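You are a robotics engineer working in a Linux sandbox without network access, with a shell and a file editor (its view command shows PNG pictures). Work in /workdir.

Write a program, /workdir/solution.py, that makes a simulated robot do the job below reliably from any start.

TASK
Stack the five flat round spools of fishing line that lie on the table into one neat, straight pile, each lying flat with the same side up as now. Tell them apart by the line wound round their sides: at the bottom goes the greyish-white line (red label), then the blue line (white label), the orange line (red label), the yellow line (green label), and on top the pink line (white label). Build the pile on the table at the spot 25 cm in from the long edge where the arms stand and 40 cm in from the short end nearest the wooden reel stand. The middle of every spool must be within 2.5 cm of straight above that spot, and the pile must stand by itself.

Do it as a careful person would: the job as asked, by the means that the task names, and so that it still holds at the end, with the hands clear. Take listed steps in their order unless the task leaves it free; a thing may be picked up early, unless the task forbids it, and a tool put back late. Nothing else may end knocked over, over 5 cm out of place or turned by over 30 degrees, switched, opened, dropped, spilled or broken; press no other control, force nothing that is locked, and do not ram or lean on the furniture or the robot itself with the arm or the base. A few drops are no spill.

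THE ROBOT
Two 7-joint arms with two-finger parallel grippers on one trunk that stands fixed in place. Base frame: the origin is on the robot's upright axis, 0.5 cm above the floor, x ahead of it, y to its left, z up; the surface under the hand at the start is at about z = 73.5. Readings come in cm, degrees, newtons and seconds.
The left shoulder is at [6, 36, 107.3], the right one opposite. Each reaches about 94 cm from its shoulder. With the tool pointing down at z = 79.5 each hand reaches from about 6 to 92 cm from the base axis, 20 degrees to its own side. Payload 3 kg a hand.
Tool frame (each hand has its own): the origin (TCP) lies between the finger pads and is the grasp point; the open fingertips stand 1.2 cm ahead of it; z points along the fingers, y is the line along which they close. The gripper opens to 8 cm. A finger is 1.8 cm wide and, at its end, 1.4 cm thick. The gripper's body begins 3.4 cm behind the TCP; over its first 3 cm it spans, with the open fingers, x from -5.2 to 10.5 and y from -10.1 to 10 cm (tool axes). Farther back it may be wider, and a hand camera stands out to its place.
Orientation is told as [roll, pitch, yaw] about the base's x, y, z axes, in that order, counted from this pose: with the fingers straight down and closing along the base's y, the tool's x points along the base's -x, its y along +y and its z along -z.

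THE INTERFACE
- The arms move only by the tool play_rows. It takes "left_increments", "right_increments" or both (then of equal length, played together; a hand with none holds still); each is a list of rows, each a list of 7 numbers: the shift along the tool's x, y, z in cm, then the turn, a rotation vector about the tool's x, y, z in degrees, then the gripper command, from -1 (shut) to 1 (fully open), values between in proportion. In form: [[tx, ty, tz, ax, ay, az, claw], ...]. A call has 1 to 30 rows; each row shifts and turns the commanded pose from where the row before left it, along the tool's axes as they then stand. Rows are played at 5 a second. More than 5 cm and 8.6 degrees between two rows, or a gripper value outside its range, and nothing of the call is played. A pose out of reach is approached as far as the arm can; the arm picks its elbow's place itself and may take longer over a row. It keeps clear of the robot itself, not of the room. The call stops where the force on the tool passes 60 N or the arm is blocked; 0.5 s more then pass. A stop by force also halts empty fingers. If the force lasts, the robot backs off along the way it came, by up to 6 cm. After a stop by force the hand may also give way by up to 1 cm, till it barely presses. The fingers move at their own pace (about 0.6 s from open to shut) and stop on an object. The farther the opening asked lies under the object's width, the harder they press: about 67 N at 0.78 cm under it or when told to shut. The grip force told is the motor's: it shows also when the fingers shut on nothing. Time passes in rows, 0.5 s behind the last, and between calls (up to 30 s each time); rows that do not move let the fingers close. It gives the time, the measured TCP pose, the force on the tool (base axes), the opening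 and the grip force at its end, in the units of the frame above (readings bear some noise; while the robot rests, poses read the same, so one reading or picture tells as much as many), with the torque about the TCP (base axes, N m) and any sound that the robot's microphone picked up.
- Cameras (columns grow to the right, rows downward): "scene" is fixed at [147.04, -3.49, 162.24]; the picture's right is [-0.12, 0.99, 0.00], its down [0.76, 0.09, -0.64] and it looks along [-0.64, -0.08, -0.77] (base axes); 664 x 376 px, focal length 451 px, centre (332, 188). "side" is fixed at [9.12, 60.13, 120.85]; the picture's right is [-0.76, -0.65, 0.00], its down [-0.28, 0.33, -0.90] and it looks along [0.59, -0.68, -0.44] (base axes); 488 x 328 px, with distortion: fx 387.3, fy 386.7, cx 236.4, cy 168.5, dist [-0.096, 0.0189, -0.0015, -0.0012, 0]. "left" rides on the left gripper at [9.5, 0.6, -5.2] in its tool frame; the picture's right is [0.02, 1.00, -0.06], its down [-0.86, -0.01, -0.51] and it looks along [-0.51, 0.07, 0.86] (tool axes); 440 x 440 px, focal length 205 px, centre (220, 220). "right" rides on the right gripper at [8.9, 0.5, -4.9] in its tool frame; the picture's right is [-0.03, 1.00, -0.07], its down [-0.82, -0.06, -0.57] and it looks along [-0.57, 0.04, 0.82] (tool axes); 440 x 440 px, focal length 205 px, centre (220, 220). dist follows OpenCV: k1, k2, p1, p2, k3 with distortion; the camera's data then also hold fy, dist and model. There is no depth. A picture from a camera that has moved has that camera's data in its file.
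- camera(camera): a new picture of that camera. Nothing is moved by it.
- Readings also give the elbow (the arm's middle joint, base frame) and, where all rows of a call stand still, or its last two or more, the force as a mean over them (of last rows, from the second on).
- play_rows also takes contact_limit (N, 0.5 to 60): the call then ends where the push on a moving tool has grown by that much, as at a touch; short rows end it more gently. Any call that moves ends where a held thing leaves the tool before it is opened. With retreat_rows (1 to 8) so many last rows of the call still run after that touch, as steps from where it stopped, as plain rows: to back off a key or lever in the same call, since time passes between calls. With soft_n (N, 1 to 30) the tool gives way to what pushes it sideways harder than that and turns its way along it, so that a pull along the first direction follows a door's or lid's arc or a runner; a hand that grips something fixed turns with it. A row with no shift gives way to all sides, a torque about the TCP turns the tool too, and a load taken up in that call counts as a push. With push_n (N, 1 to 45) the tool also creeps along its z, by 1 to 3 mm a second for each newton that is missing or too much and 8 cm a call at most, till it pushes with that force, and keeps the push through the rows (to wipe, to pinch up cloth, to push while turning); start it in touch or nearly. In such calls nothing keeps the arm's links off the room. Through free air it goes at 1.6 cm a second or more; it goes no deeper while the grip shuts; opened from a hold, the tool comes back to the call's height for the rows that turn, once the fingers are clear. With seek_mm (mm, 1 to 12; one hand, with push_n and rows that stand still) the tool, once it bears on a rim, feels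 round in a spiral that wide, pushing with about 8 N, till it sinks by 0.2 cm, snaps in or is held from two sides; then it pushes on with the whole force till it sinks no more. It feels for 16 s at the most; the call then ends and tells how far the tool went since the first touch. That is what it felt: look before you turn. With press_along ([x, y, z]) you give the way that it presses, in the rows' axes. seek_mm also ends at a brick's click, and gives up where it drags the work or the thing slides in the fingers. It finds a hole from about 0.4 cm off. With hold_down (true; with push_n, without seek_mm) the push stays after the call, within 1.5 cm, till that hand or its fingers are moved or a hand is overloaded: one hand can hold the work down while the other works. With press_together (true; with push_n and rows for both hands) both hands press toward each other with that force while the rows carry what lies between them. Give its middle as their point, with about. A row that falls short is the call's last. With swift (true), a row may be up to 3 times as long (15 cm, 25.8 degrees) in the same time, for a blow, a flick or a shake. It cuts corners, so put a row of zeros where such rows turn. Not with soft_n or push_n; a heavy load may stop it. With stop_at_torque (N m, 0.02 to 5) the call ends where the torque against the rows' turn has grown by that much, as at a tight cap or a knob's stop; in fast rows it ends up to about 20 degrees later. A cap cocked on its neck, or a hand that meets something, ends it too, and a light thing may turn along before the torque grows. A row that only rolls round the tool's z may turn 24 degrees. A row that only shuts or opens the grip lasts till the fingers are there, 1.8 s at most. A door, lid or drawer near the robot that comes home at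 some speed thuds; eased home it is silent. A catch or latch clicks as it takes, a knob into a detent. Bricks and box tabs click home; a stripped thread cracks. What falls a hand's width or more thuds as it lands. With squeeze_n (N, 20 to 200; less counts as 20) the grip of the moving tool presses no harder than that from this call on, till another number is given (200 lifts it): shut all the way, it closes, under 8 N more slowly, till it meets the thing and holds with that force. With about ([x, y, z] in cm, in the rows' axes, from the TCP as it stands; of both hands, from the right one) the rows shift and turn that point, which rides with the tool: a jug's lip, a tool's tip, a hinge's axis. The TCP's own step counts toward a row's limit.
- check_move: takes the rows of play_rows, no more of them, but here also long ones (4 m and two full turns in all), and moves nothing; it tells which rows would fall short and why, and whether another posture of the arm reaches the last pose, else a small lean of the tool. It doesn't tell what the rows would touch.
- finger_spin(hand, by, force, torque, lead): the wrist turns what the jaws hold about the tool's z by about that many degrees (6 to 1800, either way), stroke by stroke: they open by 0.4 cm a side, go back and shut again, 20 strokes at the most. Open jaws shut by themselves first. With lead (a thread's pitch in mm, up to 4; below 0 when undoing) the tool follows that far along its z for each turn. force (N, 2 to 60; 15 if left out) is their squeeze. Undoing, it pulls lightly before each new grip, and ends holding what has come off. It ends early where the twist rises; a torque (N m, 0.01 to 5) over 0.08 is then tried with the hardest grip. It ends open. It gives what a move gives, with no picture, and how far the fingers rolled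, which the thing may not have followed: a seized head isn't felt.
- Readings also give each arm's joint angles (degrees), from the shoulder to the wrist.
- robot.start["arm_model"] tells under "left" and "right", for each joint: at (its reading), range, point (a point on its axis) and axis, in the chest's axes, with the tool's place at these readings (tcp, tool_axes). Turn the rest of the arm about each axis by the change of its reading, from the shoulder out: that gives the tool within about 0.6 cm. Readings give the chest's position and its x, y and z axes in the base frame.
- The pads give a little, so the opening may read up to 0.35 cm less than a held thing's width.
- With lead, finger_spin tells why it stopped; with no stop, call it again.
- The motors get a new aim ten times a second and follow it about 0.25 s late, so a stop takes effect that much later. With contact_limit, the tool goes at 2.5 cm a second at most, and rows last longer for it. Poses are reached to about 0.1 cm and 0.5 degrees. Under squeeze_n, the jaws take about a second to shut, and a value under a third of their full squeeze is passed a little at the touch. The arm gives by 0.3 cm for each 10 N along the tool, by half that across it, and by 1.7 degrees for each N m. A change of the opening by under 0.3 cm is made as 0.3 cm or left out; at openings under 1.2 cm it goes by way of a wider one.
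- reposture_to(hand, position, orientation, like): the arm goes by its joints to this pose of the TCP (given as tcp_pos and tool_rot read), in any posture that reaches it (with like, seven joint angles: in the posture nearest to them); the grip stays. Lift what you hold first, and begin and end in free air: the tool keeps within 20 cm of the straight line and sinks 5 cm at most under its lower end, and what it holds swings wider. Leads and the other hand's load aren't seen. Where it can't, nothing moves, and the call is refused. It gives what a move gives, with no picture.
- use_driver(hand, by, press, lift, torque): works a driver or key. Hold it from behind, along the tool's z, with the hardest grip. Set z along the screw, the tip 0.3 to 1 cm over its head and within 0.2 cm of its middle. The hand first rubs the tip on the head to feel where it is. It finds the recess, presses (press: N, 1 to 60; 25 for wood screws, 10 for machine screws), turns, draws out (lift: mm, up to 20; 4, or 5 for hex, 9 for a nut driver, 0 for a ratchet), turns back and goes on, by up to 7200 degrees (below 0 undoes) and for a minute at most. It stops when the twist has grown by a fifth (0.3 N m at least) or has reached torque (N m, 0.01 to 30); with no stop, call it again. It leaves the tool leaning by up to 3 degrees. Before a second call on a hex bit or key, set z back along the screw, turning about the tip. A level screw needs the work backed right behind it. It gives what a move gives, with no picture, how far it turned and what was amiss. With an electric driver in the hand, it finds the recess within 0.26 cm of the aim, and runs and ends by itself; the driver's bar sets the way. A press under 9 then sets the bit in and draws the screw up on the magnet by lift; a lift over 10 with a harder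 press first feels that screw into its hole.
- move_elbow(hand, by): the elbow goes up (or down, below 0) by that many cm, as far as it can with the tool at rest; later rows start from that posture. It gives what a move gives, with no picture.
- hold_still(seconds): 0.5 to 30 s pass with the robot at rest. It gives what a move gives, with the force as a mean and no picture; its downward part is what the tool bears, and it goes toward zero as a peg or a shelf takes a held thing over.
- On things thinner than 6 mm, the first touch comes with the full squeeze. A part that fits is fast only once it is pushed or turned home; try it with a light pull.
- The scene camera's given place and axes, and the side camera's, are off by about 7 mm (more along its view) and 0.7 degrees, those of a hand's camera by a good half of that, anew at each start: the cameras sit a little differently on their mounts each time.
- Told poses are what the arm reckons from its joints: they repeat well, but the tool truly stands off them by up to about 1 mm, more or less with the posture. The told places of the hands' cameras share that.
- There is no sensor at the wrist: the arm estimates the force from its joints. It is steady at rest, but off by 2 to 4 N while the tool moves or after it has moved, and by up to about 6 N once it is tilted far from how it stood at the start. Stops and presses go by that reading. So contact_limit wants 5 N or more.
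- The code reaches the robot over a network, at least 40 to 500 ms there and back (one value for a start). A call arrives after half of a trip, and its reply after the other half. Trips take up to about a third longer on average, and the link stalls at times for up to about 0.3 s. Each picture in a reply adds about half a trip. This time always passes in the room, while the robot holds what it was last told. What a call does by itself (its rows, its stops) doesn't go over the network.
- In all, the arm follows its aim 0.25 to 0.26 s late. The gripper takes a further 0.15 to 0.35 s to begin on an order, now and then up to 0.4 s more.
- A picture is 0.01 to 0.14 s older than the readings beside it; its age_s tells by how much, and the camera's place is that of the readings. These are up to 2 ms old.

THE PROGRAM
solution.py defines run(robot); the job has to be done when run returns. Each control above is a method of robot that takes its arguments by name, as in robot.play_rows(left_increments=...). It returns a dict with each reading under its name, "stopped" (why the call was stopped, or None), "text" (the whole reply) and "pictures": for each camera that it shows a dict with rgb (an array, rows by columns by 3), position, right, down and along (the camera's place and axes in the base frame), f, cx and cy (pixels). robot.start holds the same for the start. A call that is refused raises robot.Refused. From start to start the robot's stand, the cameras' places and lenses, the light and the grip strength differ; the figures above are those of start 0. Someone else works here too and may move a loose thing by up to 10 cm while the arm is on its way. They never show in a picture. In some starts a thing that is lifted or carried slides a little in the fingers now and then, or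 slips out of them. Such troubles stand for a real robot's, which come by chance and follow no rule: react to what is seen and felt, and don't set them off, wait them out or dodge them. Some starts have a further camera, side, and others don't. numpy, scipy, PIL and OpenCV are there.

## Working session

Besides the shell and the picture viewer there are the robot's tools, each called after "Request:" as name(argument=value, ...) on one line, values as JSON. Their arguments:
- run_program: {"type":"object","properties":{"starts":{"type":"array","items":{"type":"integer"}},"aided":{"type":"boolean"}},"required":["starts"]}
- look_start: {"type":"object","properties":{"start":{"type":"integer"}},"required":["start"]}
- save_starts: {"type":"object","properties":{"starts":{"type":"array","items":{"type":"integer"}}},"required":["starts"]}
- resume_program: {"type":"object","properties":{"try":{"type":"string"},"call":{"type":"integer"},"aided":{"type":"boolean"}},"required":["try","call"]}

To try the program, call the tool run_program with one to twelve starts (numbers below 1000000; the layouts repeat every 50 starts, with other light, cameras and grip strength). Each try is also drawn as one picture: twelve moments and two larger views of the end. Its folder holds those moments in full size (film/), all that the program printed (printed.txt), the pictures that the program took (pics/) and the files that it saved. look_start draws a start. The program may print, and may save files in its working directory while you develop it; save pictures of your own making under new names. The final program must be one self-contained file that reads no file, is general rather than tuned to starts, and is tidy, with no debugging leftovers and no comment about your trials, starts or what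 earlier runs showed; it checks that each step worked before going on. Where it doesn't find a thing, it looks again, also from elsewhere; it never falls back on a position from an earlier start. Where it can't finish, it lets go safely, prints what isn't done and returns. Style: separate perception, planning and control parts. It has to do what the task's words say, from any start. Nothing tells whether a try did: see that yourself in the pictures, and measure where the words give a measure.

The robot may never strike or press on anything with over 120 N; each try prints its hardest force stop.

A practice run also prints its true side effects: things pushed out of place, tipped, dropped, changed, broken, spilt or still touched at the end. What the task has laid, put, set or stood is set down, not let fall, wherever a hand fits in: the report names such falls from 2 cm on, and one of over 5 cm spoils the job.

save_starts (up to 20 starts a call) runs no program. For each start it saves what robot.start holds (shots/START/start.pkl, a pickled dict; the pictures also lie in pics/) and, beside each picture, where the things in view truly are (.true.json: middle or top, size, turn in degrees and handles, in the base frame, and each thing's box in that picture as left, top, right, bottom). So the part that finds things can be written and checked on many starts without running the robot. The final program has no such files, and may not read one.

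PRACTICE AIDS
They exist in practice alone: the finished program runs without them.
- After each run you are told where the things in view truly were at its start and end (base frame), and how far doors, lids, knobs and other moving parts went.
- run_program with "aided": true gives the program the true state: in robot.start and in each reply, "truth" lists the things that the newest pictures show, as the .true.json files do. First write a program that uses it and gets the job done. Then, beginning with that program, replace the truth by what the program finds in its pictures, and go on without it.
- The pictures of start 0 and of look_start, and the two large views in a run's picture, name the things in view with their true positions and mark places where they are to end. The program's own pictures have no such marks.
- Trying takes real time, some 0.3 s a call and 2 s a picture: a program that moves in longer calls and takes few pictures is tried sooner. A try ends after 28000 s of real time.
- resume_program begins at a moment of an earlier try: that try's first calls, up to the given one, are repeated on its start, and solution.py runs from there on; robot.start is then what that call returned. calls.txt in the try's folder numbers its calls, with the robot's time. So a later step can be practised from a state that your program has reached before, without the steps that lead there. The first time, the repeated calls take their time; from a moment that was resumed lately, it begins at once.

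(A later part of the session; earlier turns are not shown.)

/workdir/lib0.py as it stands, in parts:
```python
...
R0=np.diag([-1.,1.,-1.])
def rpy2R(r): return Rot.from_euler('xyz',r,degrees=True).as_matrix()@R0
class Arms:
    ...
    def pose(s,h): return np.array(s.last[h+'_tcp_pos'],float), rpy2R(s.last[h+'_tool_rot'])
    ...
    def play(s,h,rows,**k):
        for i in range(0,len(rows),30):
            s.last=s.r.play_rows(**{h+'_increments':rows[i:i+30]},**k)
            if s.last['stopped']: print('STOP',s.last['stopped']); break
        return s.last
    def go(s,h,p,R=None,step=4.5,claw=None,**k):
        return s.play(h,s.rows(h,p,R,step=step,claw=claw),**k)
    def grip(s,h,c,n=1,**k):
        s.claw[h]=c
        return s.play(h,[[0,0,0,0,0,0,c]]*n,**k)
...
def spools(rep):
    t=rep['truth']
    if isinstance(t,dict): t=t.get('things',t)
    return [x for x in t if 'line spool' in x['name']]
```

```bash
cd /workdir; cat runs/007_start0/log.txt; for d in runs/007_*; do echo $d; grep -v survey $d/log.txt | grep -E "LOST|STOP|stopped|moved" | grep -v "moved \[0. 0. 0.\]" | cut -c1-400; done
```

```text
survey [71.96, 29.89, 114.0] [2.9, 19.2, 2.9, 82.5, -0.7, 78.4, -34.3] [72.04, -22.07, 113.91] [10.1, 21.8, 2.3, 78.9, -0.7, 79.3, -27.6]
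survey [45.03, 15.97, 117.86] [11.9, -22.8, 13.1, 125.7, 4.8, 76.5, 23.1] [44.98, -15.94, 118.03] [16.2, -22.6, 9.4, 125.7, 3.6, 76.5, 24.3]
survey [44.02, 44.0, 118.0] [0.6, -31.6, -10.1, 133.0, -5.1, 78.3, -7.2] [44.12, -44.06, 118.07] [5.7, -31.9, -14.0, 132.6, -7.6, 78.6, -4.9]
spool 0 moved [-7.1  3.9  0. ] tilt 0
   lift 27.4 (7.94, 26.3) 7.94 26.0 [-2.8  0.   0.4] 0 None []
   carry 30.8 (7.94, 26.3) 7.94 25.7 [-2.8  0.   0.4] 0 None []
   down 35.4 0.01 [2.0, 2.4, 0.0] 7.94 26.2
   placed [0.2 0.1 1.2] 0
spool 1 moved [0. 0. 0.] tilt 0
   lift 52.9 (7.94, 26.0) 7.94 25.7 [-2.8  0.1  0.3] 1 None []
   carry 56.7 (7.94, 26.0) 7.94 25.6 [-2.9  0.1  0.3] 0 None []
   down 61.2 -0.06 [1.1, 0.2, 1.9] 7.94 25.3
   placed [0.1 0.  3.6] 0
spool 2 moved [0. 0. 0.] tilt 0
   lift 78.6 (7.84, 25.5) 7.84 25.5 [-2.7 -0.   0.3] 0 None []
   carry 81.9 (7.84, 25.5) 7.84 25.2 [-2.7 -0.1  0.4] 0 None []
   down 86.2 -0.01 [0.2, 1.5, 0.8] 7.81 25.8
   placed [ 0.2 -0.1  6. ] 0
spool 3 moved [0. 0. 0.] tilt 0
   lift 108.5 (7.94, 25.6) 7.94 26.4 [-2.8 -0.1  0.4] 1 None []
   carry 111.6 (7.94, 25.6) 7.94 26.1 [-2.6  0.   0.4] 0 None []
   down 116.0 -0.02 [0.6, 1.1, 1.9] 7.94 25.2
   placed [0.1 0.  8.4] 0
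spool 4 moved [0. 0. 0.] tilt 0
   lift 133.7 (7.9, 25.7) 7.9 26.1 [-2.8  0.   0.3] 0 None []
   carry 136.7 (7.9, 25.7) 7.9 26.3 [-2.7  0.   0.3] 0 None []
   down 140.8 -0.03 [-0.4, 1.4, 2.1] 7.9 25.9
   placed [-0.   0.1 10.8] 0
runs/007_start0
spool 0 moved [-7.1  3.9  0. ] tilt 0
runs/007_start1
spool 0 moved [-4.9  4.3  0. ] tilt 0
runs/007_start11
LOST at [60.1  8.4  5.1] [([63.9, 9.5, 74.4], 0), ([62.5, 21.3, 74.4], 0), ([74.3, 11.5, 74.4], 0), ([55.6, -24.5, 74.4], 0), ([69.7, -25.7, 74.4], 0)]
LOST at [61.6  8.7  5.1] [([65.4, 10.0, 74.4], 0), ([62.5, 21.3, 74.4], 0), ([74.3, 11.5, 74.4], 0), ([55.6, -24.5, 74.4], 0), ([69.7, -25.7, 74.4], 0)]
LOST at [63.1  9.2  5. ] [([66.8, 10.4, 74.4], 0), ([62.5, 21.3, 74.4], 0), ([76.0, 12.1, 74.4], 0), ([55.6, -24.5, 74.4], 0), ([69.7, -25.7, 74.4], 0)]
LOST at [64.5  9.5  5. ] [([68.5, 11.0, 74.4], 0), ([62.5, 21.3, 74.4], 0), ([77.8, 12.7, 74.4], 0), ([55.6, -24.5, 74.4], 0), ([69.7, -25.7, 74.4], 0)]
LOST at [66.2 10.2  5.1] [([69.8, 11.4, 74.4], 0), ([62.5, 21.3, 74.4], 0), ([79.1, 13.1, 74.4], 0), ([55.6, -24.5, 74.4], 0), ([69.7, -25.7, 74.4], 0)]
LOST at [67.5 10.5  5.1] [([72.7, 12.8, 74.4], 0), ([62.5, 21.3, 74.4], 0), ([81.4, 13.9, 74.4], 0), ([55.6, -24.5, 74.4], 0), ([69.7, -25.7, 74.4], 0)]
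LOST at [60.  21.3  5.2] [([65.4, -7.2, 74.4], 0), ([65.6, 21.6, 74.4], 0), ([81.8, 14.0, 74.4], 0), ([55.6, -24.5, 74.4], 0), ([69.7, -25.7, 74.4], 0)]
runs/007_start16
spool 0 moved [-4.5  4.4  0. ] tilt 0
runs/007_start2
spool 3 moved [-7.4 -5.5  0. ] tilt 0
runs/007_start21
LOST at [57.5 20.7  5.2] [([62.0, -8.3, 76.0], 0), ([61.7, 20.6, 76.0], 0), ([68.5, 11.4, 76.0], 0), ([52.6, -25.8, 76.0], 0), ([66.3, -26.2, 76.0], 0), ([93.8, 51.4, 84.3], 0)]
LOST at [59.2 20.6  5.2] [([62.0, -8.3, 76.0], 0), ([64.5, 20.7, 76.0], 0), ([68.5, 11.4, 76.0], 0), ([52.6, -25.8, 76.0], 0), ([66.3, -26.2, 76.0], 0), ([93.8, 51.4, 84.3], 0)]
LOST at [62.  20.7  5.2] [([62.0, -8.3, 76.0], 0), ([65.9, 20.7, 76.0], 0), ([68.5, 11.4, 76.0], 0), ([52.6, -25.8, 76.0], 0), ([66.3, -26.2, 76.0], 0), ([93.8, 51.4, 84.3], 0)]
LOST at [63.4 20.7  5.1] [([62.0, -8.3, 76.0], 0), ([69.7, 20.5, 76.0], 0), ([68.5, 11.4, 76.0], 0), ([52.6, -25.8, 76.0], 0), ([66.3, -26.2, 76.0], 0), ([93.8, 51.4, 84.3], 0)]
LOST at [67.3 20.5  5.2] [([62.0, -8.3, 76.0], 0), ([71.5, 20.5, 76.0], 0), ([70.7, 11.3, 76.0], 0), ([52.6, -25.8, 76.0], 0), ([66.3, -26.2, 76.0], 0), ([93.8, 51.4, 84.3], 0)]
LOST at [69.1 20.5  5.2] [([62.0, -8.3, 76.0], 0), ([72.8, 20.5, 76.0], 0), ([71.5, 10.6, 76.0], 0), ([52.6, -25.8, 76.0], 0), ([66.3, -26.2, 76.0], 0)]
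LOST at [70.4 20.5  5.1] [([62.0, -8.3, 76.0], 0), ([74.1, 20.5, 76.0], 0), ([71.6, 10.4, 76.0], 0), ([52.6, -25.8, 76.0], 0), ([66.3, -26.2, 76.0], 0)]
LOST at [71.6 20.6  5.2] [([62.0, -8.3, 76.0], 0), ([75.7, 20.6, 76.0], 0), ([71.6, 10.4, 76.0], 0), ([52.6, -25.8, 76.0], 0), ([66.3, -26.2, 76.0], 0)]
runs/007_start31
runs/007_start45
LOST at [59.  30.4  5.2] [([66.3, 1.2, 74.9], 0), ([63.5, 30.3, 74.9], 0), ([73.9, 20.5, 74.9], 0), ([56.7, -17.3, 74.9], 0), ([70.2, -17.1, 74.9], 0)]
LOST at [61.1 30.3  5.1] [([66.3, 1.2, 74.9], 0), ([64.8, 30.4, 74.9], 0), ([73.9, 20.5, 74.9], 0), ([56.7, -17.3, 74.9], 0), ([70.2, -17.1, 74.9], 0)]
LOST at [62.4 30.4  5.3] [([66.3, 1.2, 74.9], 0), ([66.1, 30.5, 74.9], 0), ([73.9, 20.5, 74.9], 0), ([56.7, -17.3, 74.9], 0), ([70.2, -17.1, 74.9], 0)]
LOST at [63.6 30.5  5.1] [([66.3, 1.2, 74.9], 0), ([67.5, 30.6, 74.9], 0), ([73.9, 20.5, 74.9], 0), ([56.7, -17.3, 74.9], 0), ([70.2, -17.1, 74.9], 0)]
LOST at [65.  30.7  5.2] [([66.3, 1.2, 74.9], 0), ([68.8, 30.6, 74.9], 0), ([73.9, 20.5, 74.9], 0), ([56.7, -17.3, 74.9], 0), ([70.2, -17.1, 74.9], 0)]
LOST at [66.4 30.6  5.2] [([66.3, 1.2, 74.9], 0), ([70.1, 30.7, 74.9], 0), ([73.9, 20.5, 74.9], 0), ([56.7, -17.3, 74.9], 0), ([70.2, -17.1, 74.9], 0)]
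LOST at [67.7 30.7  5.2] [([66.3, 1.2, 74.9], 0), ([71.4, 30.7, 74.9], 0), ([73.9, 20.5, 74.9], 0), ([56.7, -17.3, 74.9], 0), ([70.2, -17.1, 74.9], 0)]
LOST at [69.  30.7  5.2] [([66.3, 1.2, 74.9], 0), ([72.7, 30.7, 74.9], 0), ([73.9, 20.5, 74.9], 0), ([56.7, -17.3, 74.9], 0), ([70.2, -17.1, 74.9], 0)]
runs/007_start5
   carry 45.8 (7.96, 28.4) 6.8 0.1 [-2.2  5.7  4. ] 0 stopped in row 5 (left hand): the held thing left the tool; the commanded pose is now the measured one []
LOST at [63.8 10.8  5.2] [([70.1, -7.5, 75.5], 0), ([66.0, 16.5, 75.5], 0), ([76.3, 11.6, 75.5], 0), ([58.9, -24.7, 75.5], 0), ([72.9, -26.6, 75.5], 0)]
runs/007_start6
LOST at [53.3 11.3  5.1] [([56.8, 12.5, 75.2], 0), ([56.4, 23.0, 75.2], 0), ([68.4, 13.9, 75.2], 0), ([49.6, -23.2, 75.2], 0), ([62.7, -23.2, 75.2], 0)]
LOST at [54.6 11.8  5.1] [([58.2, 13.0, 75.2], 0), ([56.4, 23.0, 75.2], 0), ([68.4, 13.9, 75.2], 0), ([49.6, -23.2, 75.2], 0), ([62.7, -23.2, 75.2], 0)]
LOST at [56.  12.1  5.1] [([59.6, 13.6, 75.2], 0), ([56.4, 23.0, 75.2], 0), ([68.7, 13.9, 75.2], 0), ([49.6, -23.2, 75.2], 0), ([62.7, -23.2, 75.2], 0)]
LOST at [57.2 12.8  5.1] [([60.7, 14.0, 75.2], 0), ([56.4, 23.0, 75.2], 0), ([69.5, 13.9, 75.2], 0), ([49.6, -23.2, 75.2], 0), ([62.7, -23.2, 75.2], 0)]
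LOST at [58.3 13.1  5.1] [([62.2, 14.4, 75.2], 0), ([56.4, 23.1, 75.2], 0), ([72.0, 13.7, 75.2], 0), ([49.6, -23.2, 75.2], 0), ([62.7, -23.2, 75.2], 0)]
LOST at [59.9 13.6  5.1] [([63.5, 14.9, 75.2], 0), ([56.4, 23.1, 75.2], 0), ([72.1, 13.7, 75.2], 0), ([49.6, -23.2, 75.2], 0), ([62.7, -23.2, 75.2], 0)]
LOST at [61.2 14.1  5.1] [([64.8, 15.4, 75.2], 0), ([56.4, 23.2, 75.2], 0), ([73.3, 13.5, 75.2], 0), ([49.6, -23.2, 75.2], 0), ([62.7, -23.2, 75.2], 0)]
LOST at [62.5 14.7  5.1] [([66.0, 15.9, 75.2], 0), ([56.4, 23.2, 75.2], 0), ([74.4, 13.4, 75.2], 0), ([49.6, -23.2, 75.2], 0), ([62.7, -23.2, 75.2], 0)]
LOST at [63.7 15.1  5. ] [([67.2, 16.4, 75.2], 0), ([64.8, 28.6, 75.2], 0), ([75.5, 13.3, 75.2], 0), ([49.6, -23.2, 75.2], 0), ([62.7, -23.2, 75.2], 0)]
runs/007_start7
   lift 112.1 (7.92, 24.4) 7.29 0.2 [-3.  -0.1  8.9] 0 stopped in row 6 (right hand): the held thing left the tool; the commanded pose is now the measured one []
LOST at [ 56.  -20.3  10. ] [([66.1, -0.2, 75.7], 0), ([66.1, -0.2, 78.1], 0), ([66.1, -0.2, 80.5], 0), ([59.0, -20.4, 75.7], 0), ([73.9, -17.3, 75.7], 0)]
runs/007_start8
LOST at [55.  18.   5.1] [([58.8, 19.3, 75.2], 0), ([56.7, 32.8, 75.2], 0), ([68.1, 23.8, 75.2], 0), ([58.7, -15.7, 75.2], 0), ([72.6, -13.7, 75.2], 0)]
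LOST at [56.4 18.5  5.1] [([60.4, 19.9, 75.2], 0), ([56.7, 32.8, 75.2], 0), ([68.2, 23.8, 75.2], 0), ([58.7, -15.7, 75.2], 0), ([72.6, -13.7, 75.2], 0)]
LOST at [58.1 19.1  5.2] [([61.6, 20.4, 75.2], 0), ([56.7, 32.8, 75.2], 0), ([69.6, 24.2, 75.2], 0), ([58.7, -15.7, 75.2], 0), ([72.6, -13.7, 75.2], 0)]
LOST at [59.4 19.6  5.1] [([63.3, 20.9, 75.2], 0), ([56.7, 32.8, 75.2], 0), ([71.1, 24.8, 75.2], 0), ([58.7, -15.7, 75.2], 0), ([72.6, -13.7, 75.2], 0)]
LOST at [61.  20.1  5.1] [([64.9, 21.5, 75.2], 0), ([56.7, 32.8, 75.2], 0), ([72.8, 25.3, 75.2], 0), ([58.7, -15.7, 75.2], 0), ([72.6, -13.7, 75.2], 0)]
LOST at [62.6 20.8  5.1] [([66.5, 22.1, 75.2], 0), ([56.7, 32.8, 75.2], 0), ([74.3, 25.9, 75.2], 0), ([58.7, -15.7, 75.2], 0), ([72.6, -13.7, 75.2], 0)]
LOST at [64.3 21.2  5.1] [([68.1, 22.6, 75.2], 0), ([56.7, 32.8, 75.2], 0), ([75.9, 26.5, 75.2], 0), ([58.7, -15.7, 75.2], 0), ([72.6, -13.7, 75.2], 0)]
LOST at [65.8 21.8  5. ] [([69.8, 23.1, 75.2], 0), ([56.7, 32.8, 75.2], 0), ([77.5, 27.1, 75.2], 0), ([58.7, -15.7, 75.2], 0), ([72.6, -13.7, 75.2], 0)]
LOST at [67.5 22.2  5.1] [([71.4, 23.7, 75.2], 0), ([56.7, 32.8, 75.2], 0), ([79.2, 27.7, 75.2], 0), ([58.7, -15.7, 75.2], 0), ([72.6, -13.7, 75.2], 0)]
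```

```bash
cd /workdir; cp solution.py aided1.py
for s in 6 11 21 45; do echo $s; grep -v -E "survey|LOST|moved" runs/007_start$s/log.txt | head -12| cut -c1-150; done
python3 - <<'E'
import pickle,numpy as np
from PIL import Image
d=pickle.load(open('/workdir/runs/007_start21/rec.pkl','rb'))
ims=[r['pic']['rgb'] for r in d['rec'] if r['tag'] in('low0','lift0','low1','lift1')][:4]
Image.fromarray(np.hstack(ims)).save('/workdir/pics/a.png')
E
```

```text
6
   lift 19.5 (6.79, 0.1) 6.79 0.0 [-3.7 -0.1  3.9] 0 None []
   lift 32.1 (6.79, 0.1) 6.79 0.1 [-3.8 -0.1  3.9] 0 None []
   lift 45.2 (6.79, 0.1) 6.79 0.1 [-3.9  0.2  3.9] 0 None []
   lift 63.6 (6.83, 0.1) 6.83 0.0 [-3.7 -0.1  3.9] 0 None []
   lift 76.1 (6.83, 0.1) 6.83 0.1 [-4.1 -0.1  3.9] 0 None []
   lift 88.8 (6.79, 0.0) 6.79 0.1 [-3.8 -0.1  3.9] 0 None []
   lift 101.5 (6.83, 0.4) 6.79 0.1 [-3.8 -0.   3.9] 0 None []
   lift 114.0 (6.79, 0.1) 6.79 0.0 [-3.7 -0.   3.9] 0 None []
   lift 127.1 (6.83, 0.4) 6.83 0.1 [-3.7  0.   3.9] 0 None []
11
   lift 24.0 (6.8, 0.0) 6.8 0.1 [-3.9 -0.2  3.9] 0 None []
   lift 37.9 (6.8, 0.2) 6.8 0.1 [-4.  -0.1  3.9] 0 None []
   lift 51.7 (6.8, 0.1) 6.8 0.1 [-3.9 -0.1  3.8] 0 None []
   lift 65.2 (6.8, 0.1) 6.8 0.0 [-4.2 -0.   3.8] 0 None []
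   lift 79.1 (6.8, 0.0) 6.8 0.1 [-3.8 -0.1  3.9] 0 None []
   lift 93.0 (6.8, 0.1) 6.8 0.0 [-5.7  0.4  4. ] 0 None []
   lift 107.0 (7.95, 30.3) 7.95 31.1 [-2.7 -0.1  0.5] 0 None []
   carry 109.9 (7.95, 30.3) 7.95 30.7 [-2.7 -0.1  0.5] 0 None []
   down 114.2 0.03 [0.3, -0.4, 0.8] 7.95 31.3
   placed [ 0.1 -0.1  1.2] 0
   lift 131.5 (6.8, 0.0) 6.8 0.0 [-5.6  0.3  3.9] 0 None []
   lift 145.2 (7.92, 31.3) 7.92 31.3 [-2.9 -0.1  0.4] 0 None []
21
   lift 20.3 (7.89, 30.8) 7.89 30.4 [-2.9  0.1  0.3] 0 None []
   carry 22.5 (7.89, 30.8) 7.89 30.0 [-2.8 -0.   0.4] 0 None []
   down 26.2 0.0 [-1.4, -0.4, 0.4] 7.89 30.0
   placed [0.3 0.  1.2] 0
   lift 41.2 (6.84, 0.0) 6.84 0.1 [-4.2 -0.1  4. ] 0 None []
   lift 53.2 (6.8, 0.0) 6.8 0.0 [-5.3  0.1  4. ] 0 None []
   lift 66.5 (6.79, 0.0) 6.79 0.0 [-3.9 -0.   4. ] 0 None []
   lift 78.5 (6.83, 0.1) 6.83 0.2 [-6.3 -0.2  3.9] 0 None []
   lift 91.4 (6.8, 0.1) 6.8 0.1 [-4.2 -0.   4. ] 0 None []
   lift 103.4 (6.81, 0.0) 6.81 0.0 [-3.7 -0.   4. ] 0 None []
   lift 115.3 (6.83, 0.2) 6.83 0.1 [-3.7 -0.   3.9] 0 None []
   lift 127.8 (6.8, 0.0) 6.8 0.0 [-4.1  0.   4. ] 0 None []
45
   lift 20.2 (7.94, 25.4) 7.94 25.6 [-2.8 -0.   0.3] 0 None []
   carry 22.6 (7.94, 25.4) 7.94 25.6 [-2.7 -0.1  0.4] 0 None []
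   down 26.9 -0.01 [0.0, 0.1, 0.6] 7.92 24.8
   placed [ 0.  -0.   1.2] 0
   lift 41.6 (6.8, 0.0) 6.8 0.0 [-4.5 -0.1  4. ] 0 None []
   lift 54.5 (6.79, 0.1) 6.79 0.0 [-3.7  0.1  3.9] 0 None []
   lift 67.4 (6.79, 0.1) 6.79 0.2 [-3.7  0.1  4.1] 0 None []
   lift 80.7 (6.79, 0.0) 6.79 0.1 [-3.9  0.1  3.9] 0 None []
   lift 93.8 (6.8, 0.0) 6.8 0.1 [-3.8 -0.1  4. ] 0 None []
   lift 106.5 (6.8, 0.0) 6.8 0.0 [-3.7  0.1  4. ] 0 None []
   lift 119.4 (6.8, 0.5) 6.8 0.1 [-3.7 -0.   4. ] 0 None []
   lift 133.1 (6.8, 0.0) 6.8 0.0 [-3.7 -0.   4. ] 0 None []
```

View /workdir/pics/a.png

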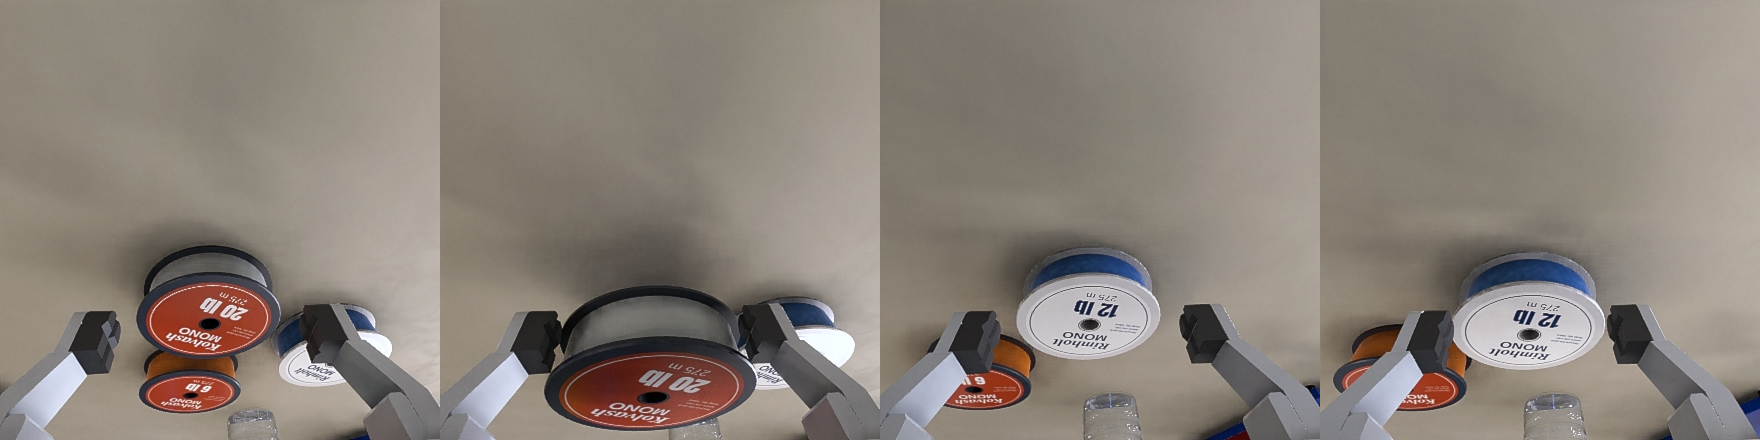

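```bash
cd /workdir; sed -i "s/if s.last\['stopped'\]: print('STOP',s.last\['stopped'\]); break/if s.last['stopped']: break/" lib0.py; cat lib0.py > solution.py; cat >> solution.py <<'E'
def run(robot):
    A=Arms(robot)
    log=open('log.txt','w')
    def P(*a): print(*a,file=log); log.flush()
    sp=[np.array(s['centre']) for s in spools(robot.start)]
    zt=sp[0][2]-1.2
    def trial(h,k,yaw,pitch,z,sq=20,claw=0.8,deep=1.6):
        def tr():
            g=min(spools(A.last),key=lambda s:np.linalg.norm(np.array(s['centre'])-sp[k])); sp[k]=np.array(g['centre'])
            return sp[k].copy(),g['tilt']
        R=rpy2R([0,pitch,yaw]); u=np.array([np.cos(np.radians(yaw)),np.sin(np.radians(yaw))])
        for _ in range(2):
            c,_=tr(); A.go(h,[*(c[:2]-5*u),zt+6],R,claw=1)
        c,_=tr()
        A.go(h,[*(c[:2]-5*u),zt+z],R,step=1.5)
        A.go(h,[*(c[:2]-deep*u),zt+z],R,step=0.3,contact_limit=10); st=A.last['stopped']
        c1,_=tr(); p=A.pose(h)[0]; F=A.last[h+'_force']
        A.grip(h,claw,n=1,squeeze_n=sq)
        c2,t2=tr(); o=A.last[h+'_opening'],A.last[h+'_grip_force']
        A.go(h,p+[0,0,1.5],R,step=0.5)
        c3,t3=tr()
        P(h,k,'pitch',pitch,'z',z,round(p[2]-zt,2),'sq',sq,'off',round((c1-p)[:2]@u,2),round((c2-p)[:2]@u,2),o,'lift',np.round(c3-c2,1),t2,t3,bool(st),F)
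        A.go(h,p,R,step=0.5)
        A.grip(h,1)
        A.go(h,p-[*(3*u),0],R)
        A.go(h,p-[*(3*u),-5],R)
    A.go('right',[50,-25,95],R0)
    for pitch,z in [(0,1.6),(0,1.3),(0,1.45),(0,2.2)]: trial('right',3,90,pitch,z)
    for pitch,z in [(20,1.6),(35,1.65),(-15,1.6)]: trial('right',3,90,pitch,z)
    A.go('right',[45,-40,100],R0)
    A.go('left',[50,15,95],R0)
    for pitch,z in [(0,1.6),(0,1.3),(0,1.45),(0,2.2),(0,3.0)]: trial('left',0,-45,pitch,z)
    for pitch,z in [(20,1.6),(35,1.65),(-15,1.6)]: trial('left',0,-90,pitch,z)
E
```

```text
(no output)
```

Request:
run_program(starts=[6,8], aided=true)

```text
start 6: the program ran to its end; ended at 209 s after 153 calls; force stops 1, the hardest at 60 N; side effects: none; picture: runs/008_start6/film.png
truly, at the start (base frame, cm): mono line spool middle [55.5, 12.1, 75.2], turned -74.0 degrees; right table end top [74.9, -7.7, 74.0], turned -93.0 degrees; mono line spool middle [56.4, 23.0, 75.2], turned -111.0 degrees; mono line spool middle [68.4, 13.9, 75.2], turned -105.0 degrees; braid line spool middle [49.6, -23.2, 75.2], turned -83.0 degrees; mono line spool middle [62.7, -23.2, 75.2], turned -86.0 degrees; tackle box latch middle [72.5, -30.4, 77.1], turned to -0.0 degrees (shut 0.0, open 80.0); small sinker middle [75.6, -22.5, 75.0], turned 7.0 degrees; tackle box lid middle [81.4, -30.2, 78.2], turned to -0.0 degrees (shut 0.0, open 115.0); small sinker middle [79.1, -22.5, 75.0], turned 1.0 degrees; take-up spool middle [70.2, 49.8, 82.4], turned -23.0 degrees; small sinker middle [82.9, -22.5, 75.0], turned 8.0 degrees; tackle box middle [81.4, -30.4, 75.9], turned -90.0 degrees; fishing float middle [76.6, -40.0, 75.9], turned -90.0 degrees; big sinker middle [75.4, -7.1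, 74.8], turned -94.0 degrees; fishing float middle [81.3, -37.7, 75.9], turned -90.0 degrees
truly, at the end (base frame, cm): mono line spool middle [58.4, 4.1, 75.2], turned -77.0 degrees; right table end top [74.9, -7.7, 74.0], turned -93.0 degrees; mono line spool middle [53.3, 25.8, 75.2], turned -110.0 degrees; mono line spool middle [68.4, 13.9, 75.2], turned -105.0 degrees; braid line spool middle [49.8, -9.8, 75.2], turned -77.0 degrees; mono line spool middle [62.7, -23.2, 75.2], turned -86.0 degrees; big sinker middle [74.5, -3.1, 74.8], turned -88.0 degrees; big sinker middle [75.4, -7.1, 74.8], turned -94.0 degrees; water bottle middle [86.1, 4.3, 84.6], turned -1.0 degrees; lid middle [86.1, 4.3, 95.0], turned -1.0 degrees; tackle box latch middle [72.5, -30.4, 77.1], turned to -0.0 degrees (shut 0.0, open 80.0); fishing float middle [86.9, -12.3, 75.5], turned -42.0 degrees; small sinker middle [75.6, -22.5, 75.0], turned 7.0 degrees; empty spool middle [96.0, 4.2, 78.8], turned -43.0 degrees; empty spool middle [93.6, -5.1, 78.8], turned -139.0 degrees; small sinker middle [79.1, -22.5, 75.0], turned 1.0 degrees
truly, parts that move: tackle box latch turns from 0 (shut) to 80 (open) degrees: -0 at the start, -0 to -0 on the way, -0 at the end; tackle box lid turns from 0 (shut) to 115 (open) degrees: -0 at the start, -0 to -0 on the way, -0 at the end; line guide slides from -50 (shut) to 36 (open) mm: 0 at the start, 0 to 0 on the way, 0 at the end; counter wheel turns from 0 (shut) to 360 (open) degrees: -0 at the start, -0 to -0 on the way, -0 at the end; shoe lock screw turns from 0 (shut) to 180 (open) degrees: 0 at the start, 0 to 0 on the way, 0 at the end; spool axle turns from 0 (shut) to 360 (open) degrees: 0 at the start, 0 to 0 on the way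, 0 at the end

start 8: the program ran to its end; ended at 254 s after 153 calls; force stops 0; side effects: none; picture: runs/008_start8/film.png
truly, at the start (base frame, cm): mono line spool middle [57.3, 18.7, 75.2], turned -91.0 degrees; right table end top [79.8, 3.4, 74.0], turned -83.0 degrees; mono line spool middle [56.7, 32.8, 75.2], turned -86.0 degrees; mono line spool middle [68.1, 23.8, 75.2], turned -83.0 degrees; braid line spool middle [58.7, -15.7, 75.2], turned -103.0 degrees; mono line spool middle [72.6, -13.7, 75.2], turned -80.0 degrees; lid middle [67.5, 44.3, 88.9], turned -78.0 degrees; tackle box latch middle [81.8, -16.0, 77.0], turned to -0.0 degrees (shut 0.0, open 80.0); penetrating oil can middle [67.5, 44.3, 81.9], turned -78.0 degrees; small sinker middle [84.0, -7.8, 75.0], turned 13.0 degrees; big sinker middle [80.1, 4.1, 74.9], turned -86.0 degrees; small sinker middle [87.5, -7.4, 75.0], turned 7.0 degrees; big sinker middle [78.6, 7.9, 74.9], turned -80.0 degrees; tackle box lid middle [90.4, -14.8, 78.2], turned to -0.0 degrees (shut 0.0, open 115.0); fishing float middle [86.9, -24.9, 75.9], turned -83.0 degrees; tackle box middle [90.5, -14.9, 75.9], turned -83.0 degrees
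truly, at the end (base frame, cm): mono line spool middle [57.7, 11.3, 75.2], turned -87.0 degrees; right table end top [79.8, 3.4, 74.0], turned -83.0 degrees; mono line spool middle [56.7, 32.8, 75.2], turned -86.0 degrees; mono line spool middle [68.1, 23.8, 75.2], turned -83.0 degrees; braid line spool middle [54.9, 2.2, 75.2], turned -44.0 degrees; mono line spool middle [72.6, -13.7, 75.2], turned -80.0 degrees; big sinker middle [78.6, 7.9, 74.9], turned -80.0 degrees; big sinker middle [80.1, 4.1, 74.9], turned -86.0 degrees; penetrating oil can middle [67.5, 44.3, 81.9], turned -78.0 degrees; lid middle [67.5, 44.3, 88.9], turned -78.0 degrees; small sinker middle [84.0, -7.8, 75.0], turned 13.0 degrees; small sinker middle [87.5, -7.4, 75.0], turned 7.0 degrees; fishing float middle [93.0, 1.8, 75.5], turned -116.0 degrees; empty spool middle [96.8, 19.7, 78.8], turned -91.0 degrees; small sinker middle [91.1, -7.0, 75.0], turned 13.0 degrees; tackle box latch middle [81.8, -16.0, 77.0], turned to -0.0 degrees (shut 0.0, open 80.0)
truly, parts that move: tackle box latch turns from 0 (shut) to 80 (open) degrees: -0 at the start, -0 to -0 on the way, -0 at the end; tackle box lid turns from 0 (shut) to 115 (open) degrees: -0 at the start, -0 to -0 on the way, -0 at the end
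```

```bash
cd /workdir; for d in $(ls -d runs/* | tail -2); do echo $d; cat $d/log.txt; done
```

```text
runs/008_start6
right 3 pitch 0 z 1.6 1.75 sq 20 off 2.71 3.61 (7.24, 0.0) lift [0. 0. 0.] 0 0 False [-0.1, -2.3, 0.2]
right 3 pitch 0 z 1.3 1.38 sq 20 off 2.63 3.33 (7.21, 0.0) lift [0.  0.1 0. ] 0 0 False [-0.7, -0.6, -0.6]
right 3 pitch 0 z 1.45 1.51 sq 20 off 2.7 3.4 (7.21, 0.0) lift [0. 0. 0.] 0 0 False [0.4, -1.3, 0.6]
right 3 pitch 0 z 2.2 2.15 sq 20 off 2.72 3.32 (7.21, 0.0) lift [-0.1  0.1  0. ] 0 0 False [1.1, -0.9, -0.4]
right 3 pitch 20 z 1.6 1.55 sq 20 off 2.83 3.53 (7.21, 0.3) lift [0. 0. 0.] 0 0 False [0.8, 0.0, -1.3]
right 3 pitch 35 z 1.65 1.65 sq 20 off 2.84 3.54 (7.21, 0.1) lift [0.  0.1 0. ] 0 0 False [0.4, -1.1, -0.3]
right 3 pitch -15 z 1.6 1.5 sq 20 off 2.93 3.63 (7.21, 0.1) lift [0.  0.1 0. ] 0 0 False [-0.8, -0.2, -0.7]
left 0 pitch 0 z 1.6 3.36 sq 20 off 4.44 4.44 (7.21, 0.1) lift [0. 0. 0.] 0 0 True [1.2, -0.5, 2.1]
left 0 pitch 0 z 1.3 3.23 sq 20 off 4.6 4.6 (7.21, 0.8) lift [0. 0. 0.] 0 0 True [1.1, 0.1, 0.7]
left 0 pitch 0 z 1.45 1.4 sq 20 off 2.81 2.81 (7.94, 20.1) lift [0.  0.  1.5] 0 1 False [-1.8, -0.1, 0.6]
left 0 pitch 0 z 2.2 2.18 sq 20 off 2.78 2.78 (7.94, 20.7) lift [0.  0.  1.5] 0 0 False [-1.7, -0.4, 1.0]
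left 0 pitch 0 z 3.0 2.96 sq 20 off 2.84 2.84 (7.91, 20.2) lift [0.  0.  1.5] 0 0 False [-1.4, -0.7, -0.6]
left 0 pitch 20 z 1.6 1.61 sq 20 off 2.78 3.48 (7.21, 0.0) lift [ 0.  -0.1  0. ] 0 0 False [0.0, 1.0, 0.5]
left 0 pitch 35 z 1.65 1.64 sq 20 off 4.1 4.1 (7.17, 0.0) lift [0. 0. 0.] 0 0 False [-0.2, 2.6, 3.8]
left 0 pitch -15 z 1.6 1.75 sq 20 off 2.93 3.63 (7.17, 0.0) lift [ 0.  -0.1  0. ] 0 0 False [-0.4, 0.9, 1.9]
runs/008_start8
right 3 pitch 0 z 1.6 1.65 sq 20 off 2.63 3.43 (7.22, 0.0) lift [-3.9  4.8  0. ] 0 0 False [-0.4, -0.3, -0.7]
right 3 pitch 0 z 1.3 1.3 sq 20 off 2.7 3.9 (7.18, 0.0) lift [0. 0. 0.] 0 0 False [0.2, 0.2, 0.2]
right 3 pitch 0 z 1.45 1.58 sq 20 off 2.73 4.03 (7.22, 0.0) lift [0. 0. 0.] 0 0 False [-0.3, -0.5, -1.9]
right 3 pitch 0 z 2.2 2.16 sq 20 off 2.67 4.07 (7.18, 0.1) lift [0. 0. 0.] 0 0 False [1.5, 0.8, -1.1]
right 3 pitch 20 z 1.6 1.6 sq 20 off 2.8 4.0 (7.22, 0.0) lift [0. 0. 0.] 0 0 False [-0.8, -0.7, -1.1]
right 3 pitch 35 z 1.65 1.67 sq 20 off 3.73 3.73 (7.22, 0.0) lift [-0.1  0.   0. ] 0 0 False [-1.1, -1.8, 5.0]
right 3 pitch -15 z 1.6 1.56 sq 20 off 2.95 4.15 (7.22, 0.1) lift [0. 0. 0.] 0 0 False [-0.5, 1.0, -1.0]
left 0 pitch 0 z 1.6 1.53 sq 20 off 2.74 3.45 (7.22, 0.0) lift [0. 0. 0.] 0 0 False [-1.6, -1.5, 0.0]
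left 0 pitch 0 z 1.3 1.44 sq 20 off 2.69 3.39 (7.22, 0.2) lift [ 0.  -0.1  0. ] 0 0 False [-2.0, 0.9, 1.5]
left 0 pitch 0 z 1.45 1.57 sq 20 off 2.72 3.43 (7.22, 0.1) lift [0. 0. 0.] 0 0 False [0.4, -0.9, 0.7]
left 0 pitch 0 z 2.2 2.24 sq 20 off 2.7 3.83 (7.18, 0.1) lift [0. 0. 0.] 0 0 False [0.9, 0.7, 0.3]
left 0 pitch 0 z 3.0 2.99 sq 20 off 2.7 3.97 (7.22, 0.0) lift [0. 0. 0.] 0 0 False [-0.2, -0.2, -0.2]
left 0 pitch 20 z 1.6 1.63 sq 20 off 2.91 2.91 (7.92, 16.6) lift [0.1 0.  1.5] 0 0 False [-0.5, 1.1, -1.0]
left 0 pitch 35 z 1.65 1.65 sq 20 off 2.99 2.99 (7.88, 16.5) lift [0.1 0.  1.5] 0 0 False [-0.6, 2.3, 1.2]
left 0 pitch -15 z 1.6 1.57 sq 20 off 3.04 3.04 (7.92, 16.6) lift [-0.1  0.   1.5] 0 1 False [-1.8, -0.5, 1.3]
```

```bash
cd /workdir
grep -h -E "lift|carry|down|placed" runs/007_start1/log.txt | tail -4 | cut -c1-120;  grep -h -E "lift|carry|down|placed" runs/007_start5/log.txt | head -4| cut -c1-120
python3 - <<'E'
import pickle,numpy as np
from PIL import Image
rows=[]
for s in (16,45,7,31):
    d=pickle.load(open(f'/workdir/runs/007_start{s}/rec.pkl','rb'))
    rows.append(np.hstack([r['pic']['rgb'] for r in d['rec'] if r['tag']=='survey']))
Image.fromarray(np.vstack(rows)).resize((1980,1320),Image.LANCZOS).save('/workdir/pics/a.png')
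E
```

```text
   lift 98.9 (7.8, 32.6) 7.8 32.9 [-2.8 -0.   0.5] 0 None []
   carry 101.7 (7.8, 32.6) 7.16 19.4 [-3.4 -0.   0.6] 2 None []
   down 105.0 0.04 [0.0, 1.7, -1.2] 7.16 18.6
   placed [ 0.7 -0.1 10.8] 0
   lift 21.1 (7.92, 27.9) 7.6 22.1 [-3.  -0.   0.3] 1 None []
   carry 23.7 (7.92, 27.9) 7.16 16.9 [-3.4 -0.   0.4] 1 None []
   down 28.1 -0.04 [-0.1, 1.0, -0.1] 7.13 16.7
   placed [ 0.7 -0.   1.2] 0
```

View /workdir/pics/a.png

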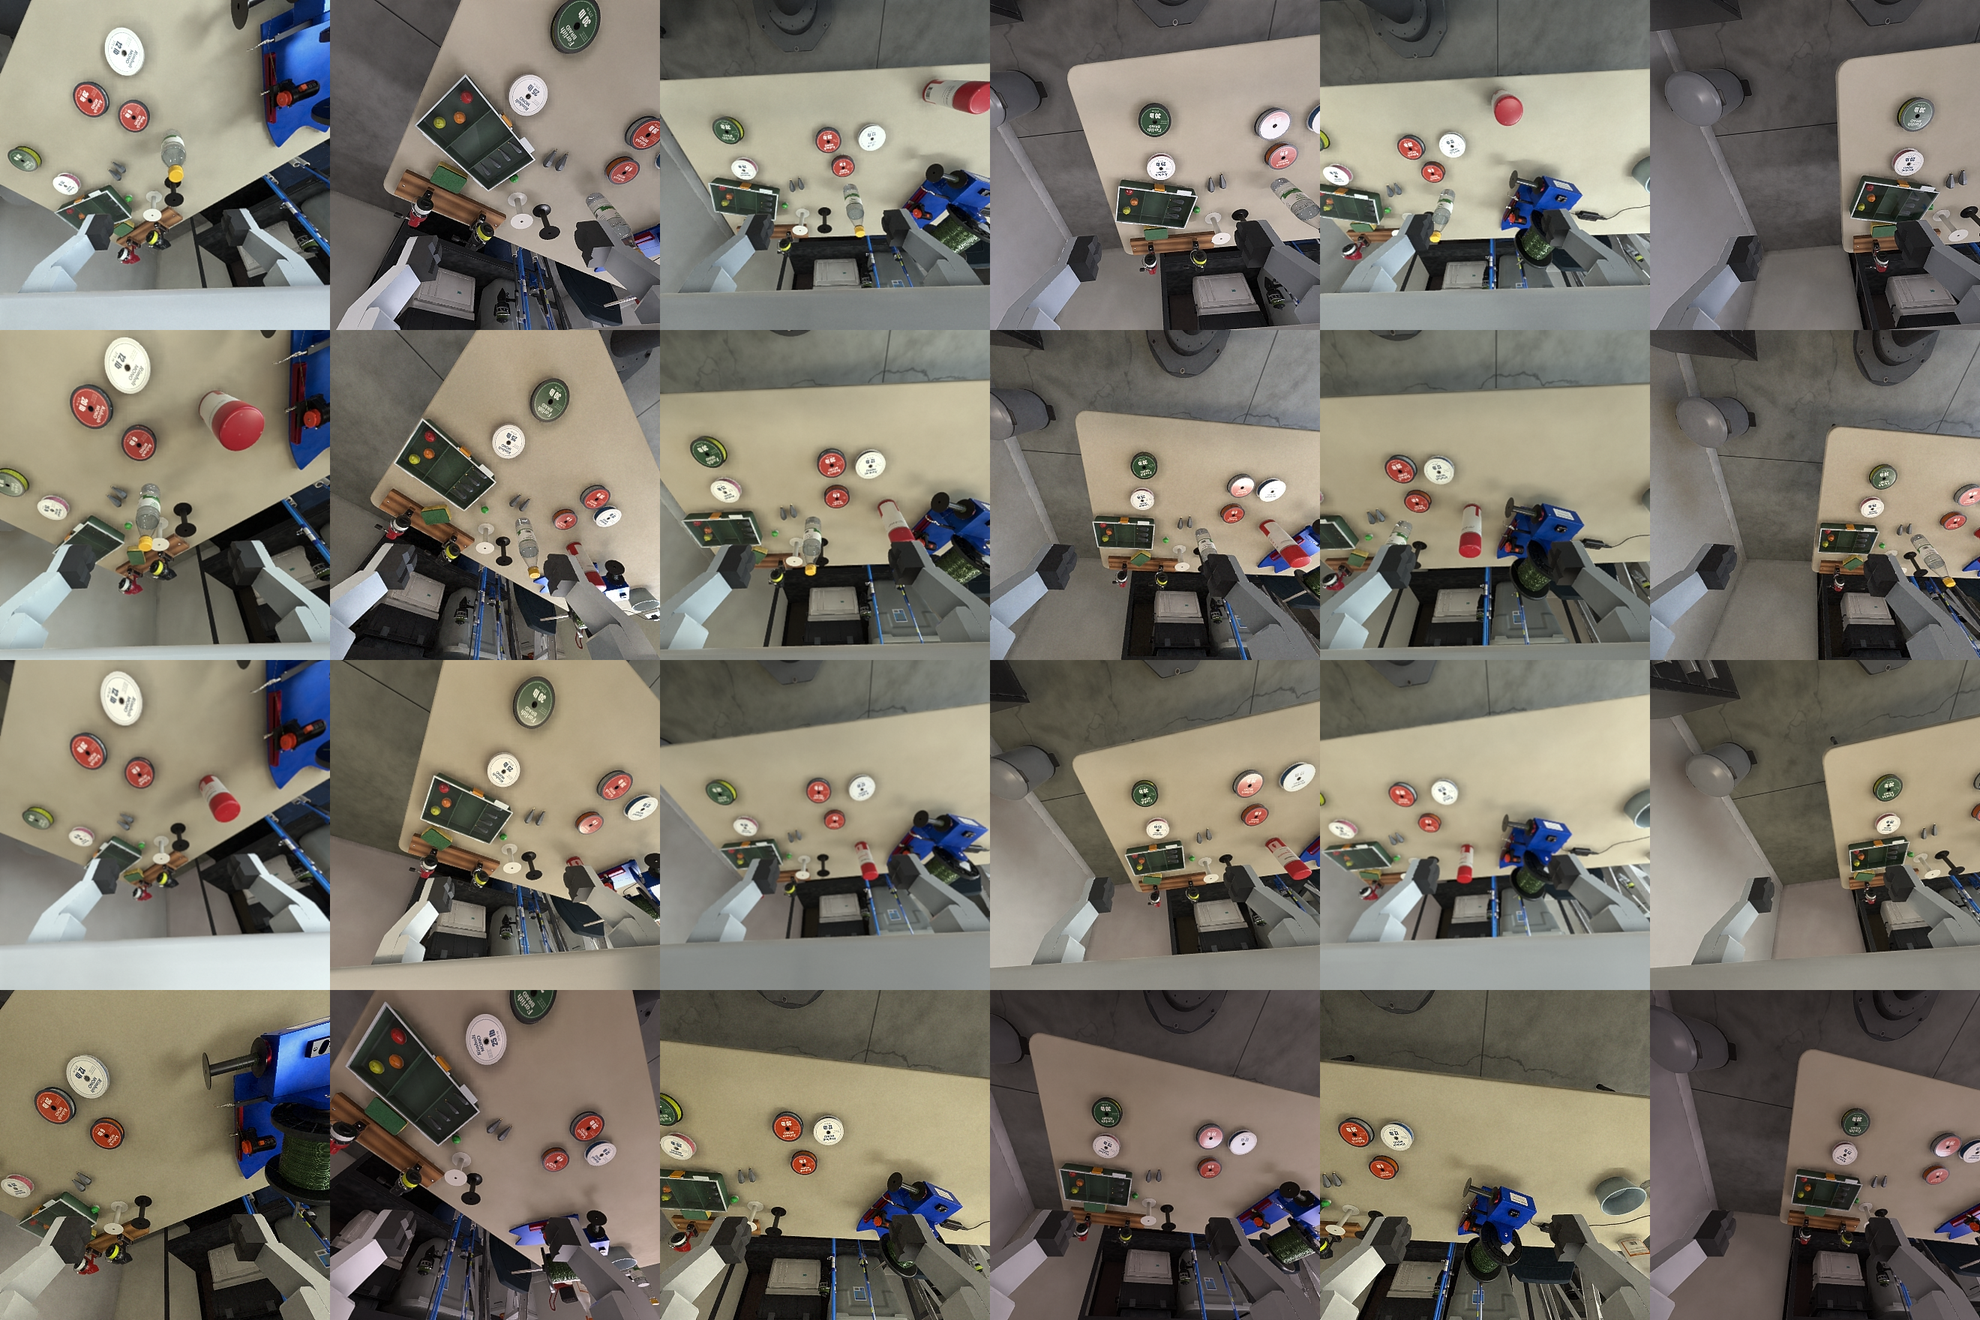

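```bash
cd /workdir; cat lib0.py > solution.py; cat >> solution.py <<'E'
def run(robot):
    A=Arms(robot)
    log=open('log.txt','w')
    def P(*a): print(*a,file=log); log.flush()
    sp=[np.array(s['centre']) for s in spools(robot.start)]
    zt=sp[0][2]-1.2
    def tr():
        g=[s for s in spools(A.last) if 'braid' in s['name']][0]
        return np.array(g['centre']),g['tilt']
    def both(pl,Rl,pr,Rr,step=4.5,claw=None,**k):
        n=max(len(A.rows('left',pl,Rl,step=step)),len(A.rows('right',pr,Rr,step=step)))
        L=A.rows('left',pl,Rl,n=n,claw=claw);Rw=A.rows('right',pr,Rr,n=n,claw=claw)
        for i in range(0,n,30):
            A.last=robot.play_rows(left_increments=L[i:i+30],right_increments=Rw[i:i+30],**k)
        e=[np.round(A.pose('left')[0]-pl,1),np.round(A.pose('right')[0]-pr,1)]
        if A.last['stopped'] or np.abs(e).max()>0.6: P('    short',e,A.last['stopped'],[x[:200] for x in A.last['text'].split('\n') if not x.startswith(('left_','right_','chest','t:')) and 'allow' not in x])
        return np.abs(e).max()<0.6
    def trial(name,yl,yr,pitch,claw,offl,squeeze=0.35):
        Rl=rpy2R([0,pitch,yl]);Rr=rpy2R([0,pitch,yr]); offl=np.array([*offl,0.]); ey=np.array([0,1.,0])
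        def at(c,gap,z,**k):
            c=np.array([c[0],c[1],zt+z]); return both(c+offl+gap*ey,Rl,c-offl-gap*ey,Rr,claw=claw,**k)
        P(name)
        c,_=tr(); at(c,12,14); c,_=tr(); at(c,3,7); c,_=tr()
        if at(c,-0.4,6,step=1.5):
            c,_=tr(); at(c,1.2,6); at(c,1.2,1.7,step=1.5); at(c,-squeeze,1.7,step=0.3)
            P('  pressed',A.last['left_force'],A.last['right_force'],np.round(tr()[0]-c,1))
            robot.camera(camera='scene'); robot.camera(camera='side')
            at(c,-squeeze,5.7,step=1); P('  lifted',A.last['left_force'],A.last['right_force'],np.round(tr()[0]-c,1),tr()[1])
            at(c,-squeeze,1.7,step=1); at(c,1.2,1.7); at(c,1.2,7)
        at(c,12,14)
    both([50,25,100],R0,[50,-25,100],R0)
    trial('a45',-45,-45,0,1,[3.3,8.9])
    trial('a90',-90,90,0,1,[4.7,5.4])
    for p in (-12,-20,-28):
        trial(f'VV{p}',-90,90,p,0,[0,4.03+0.9*np.cos(np.radians(p))-1.2*np.sin(np.radians(p))])
E
```

```text
(no output)
```

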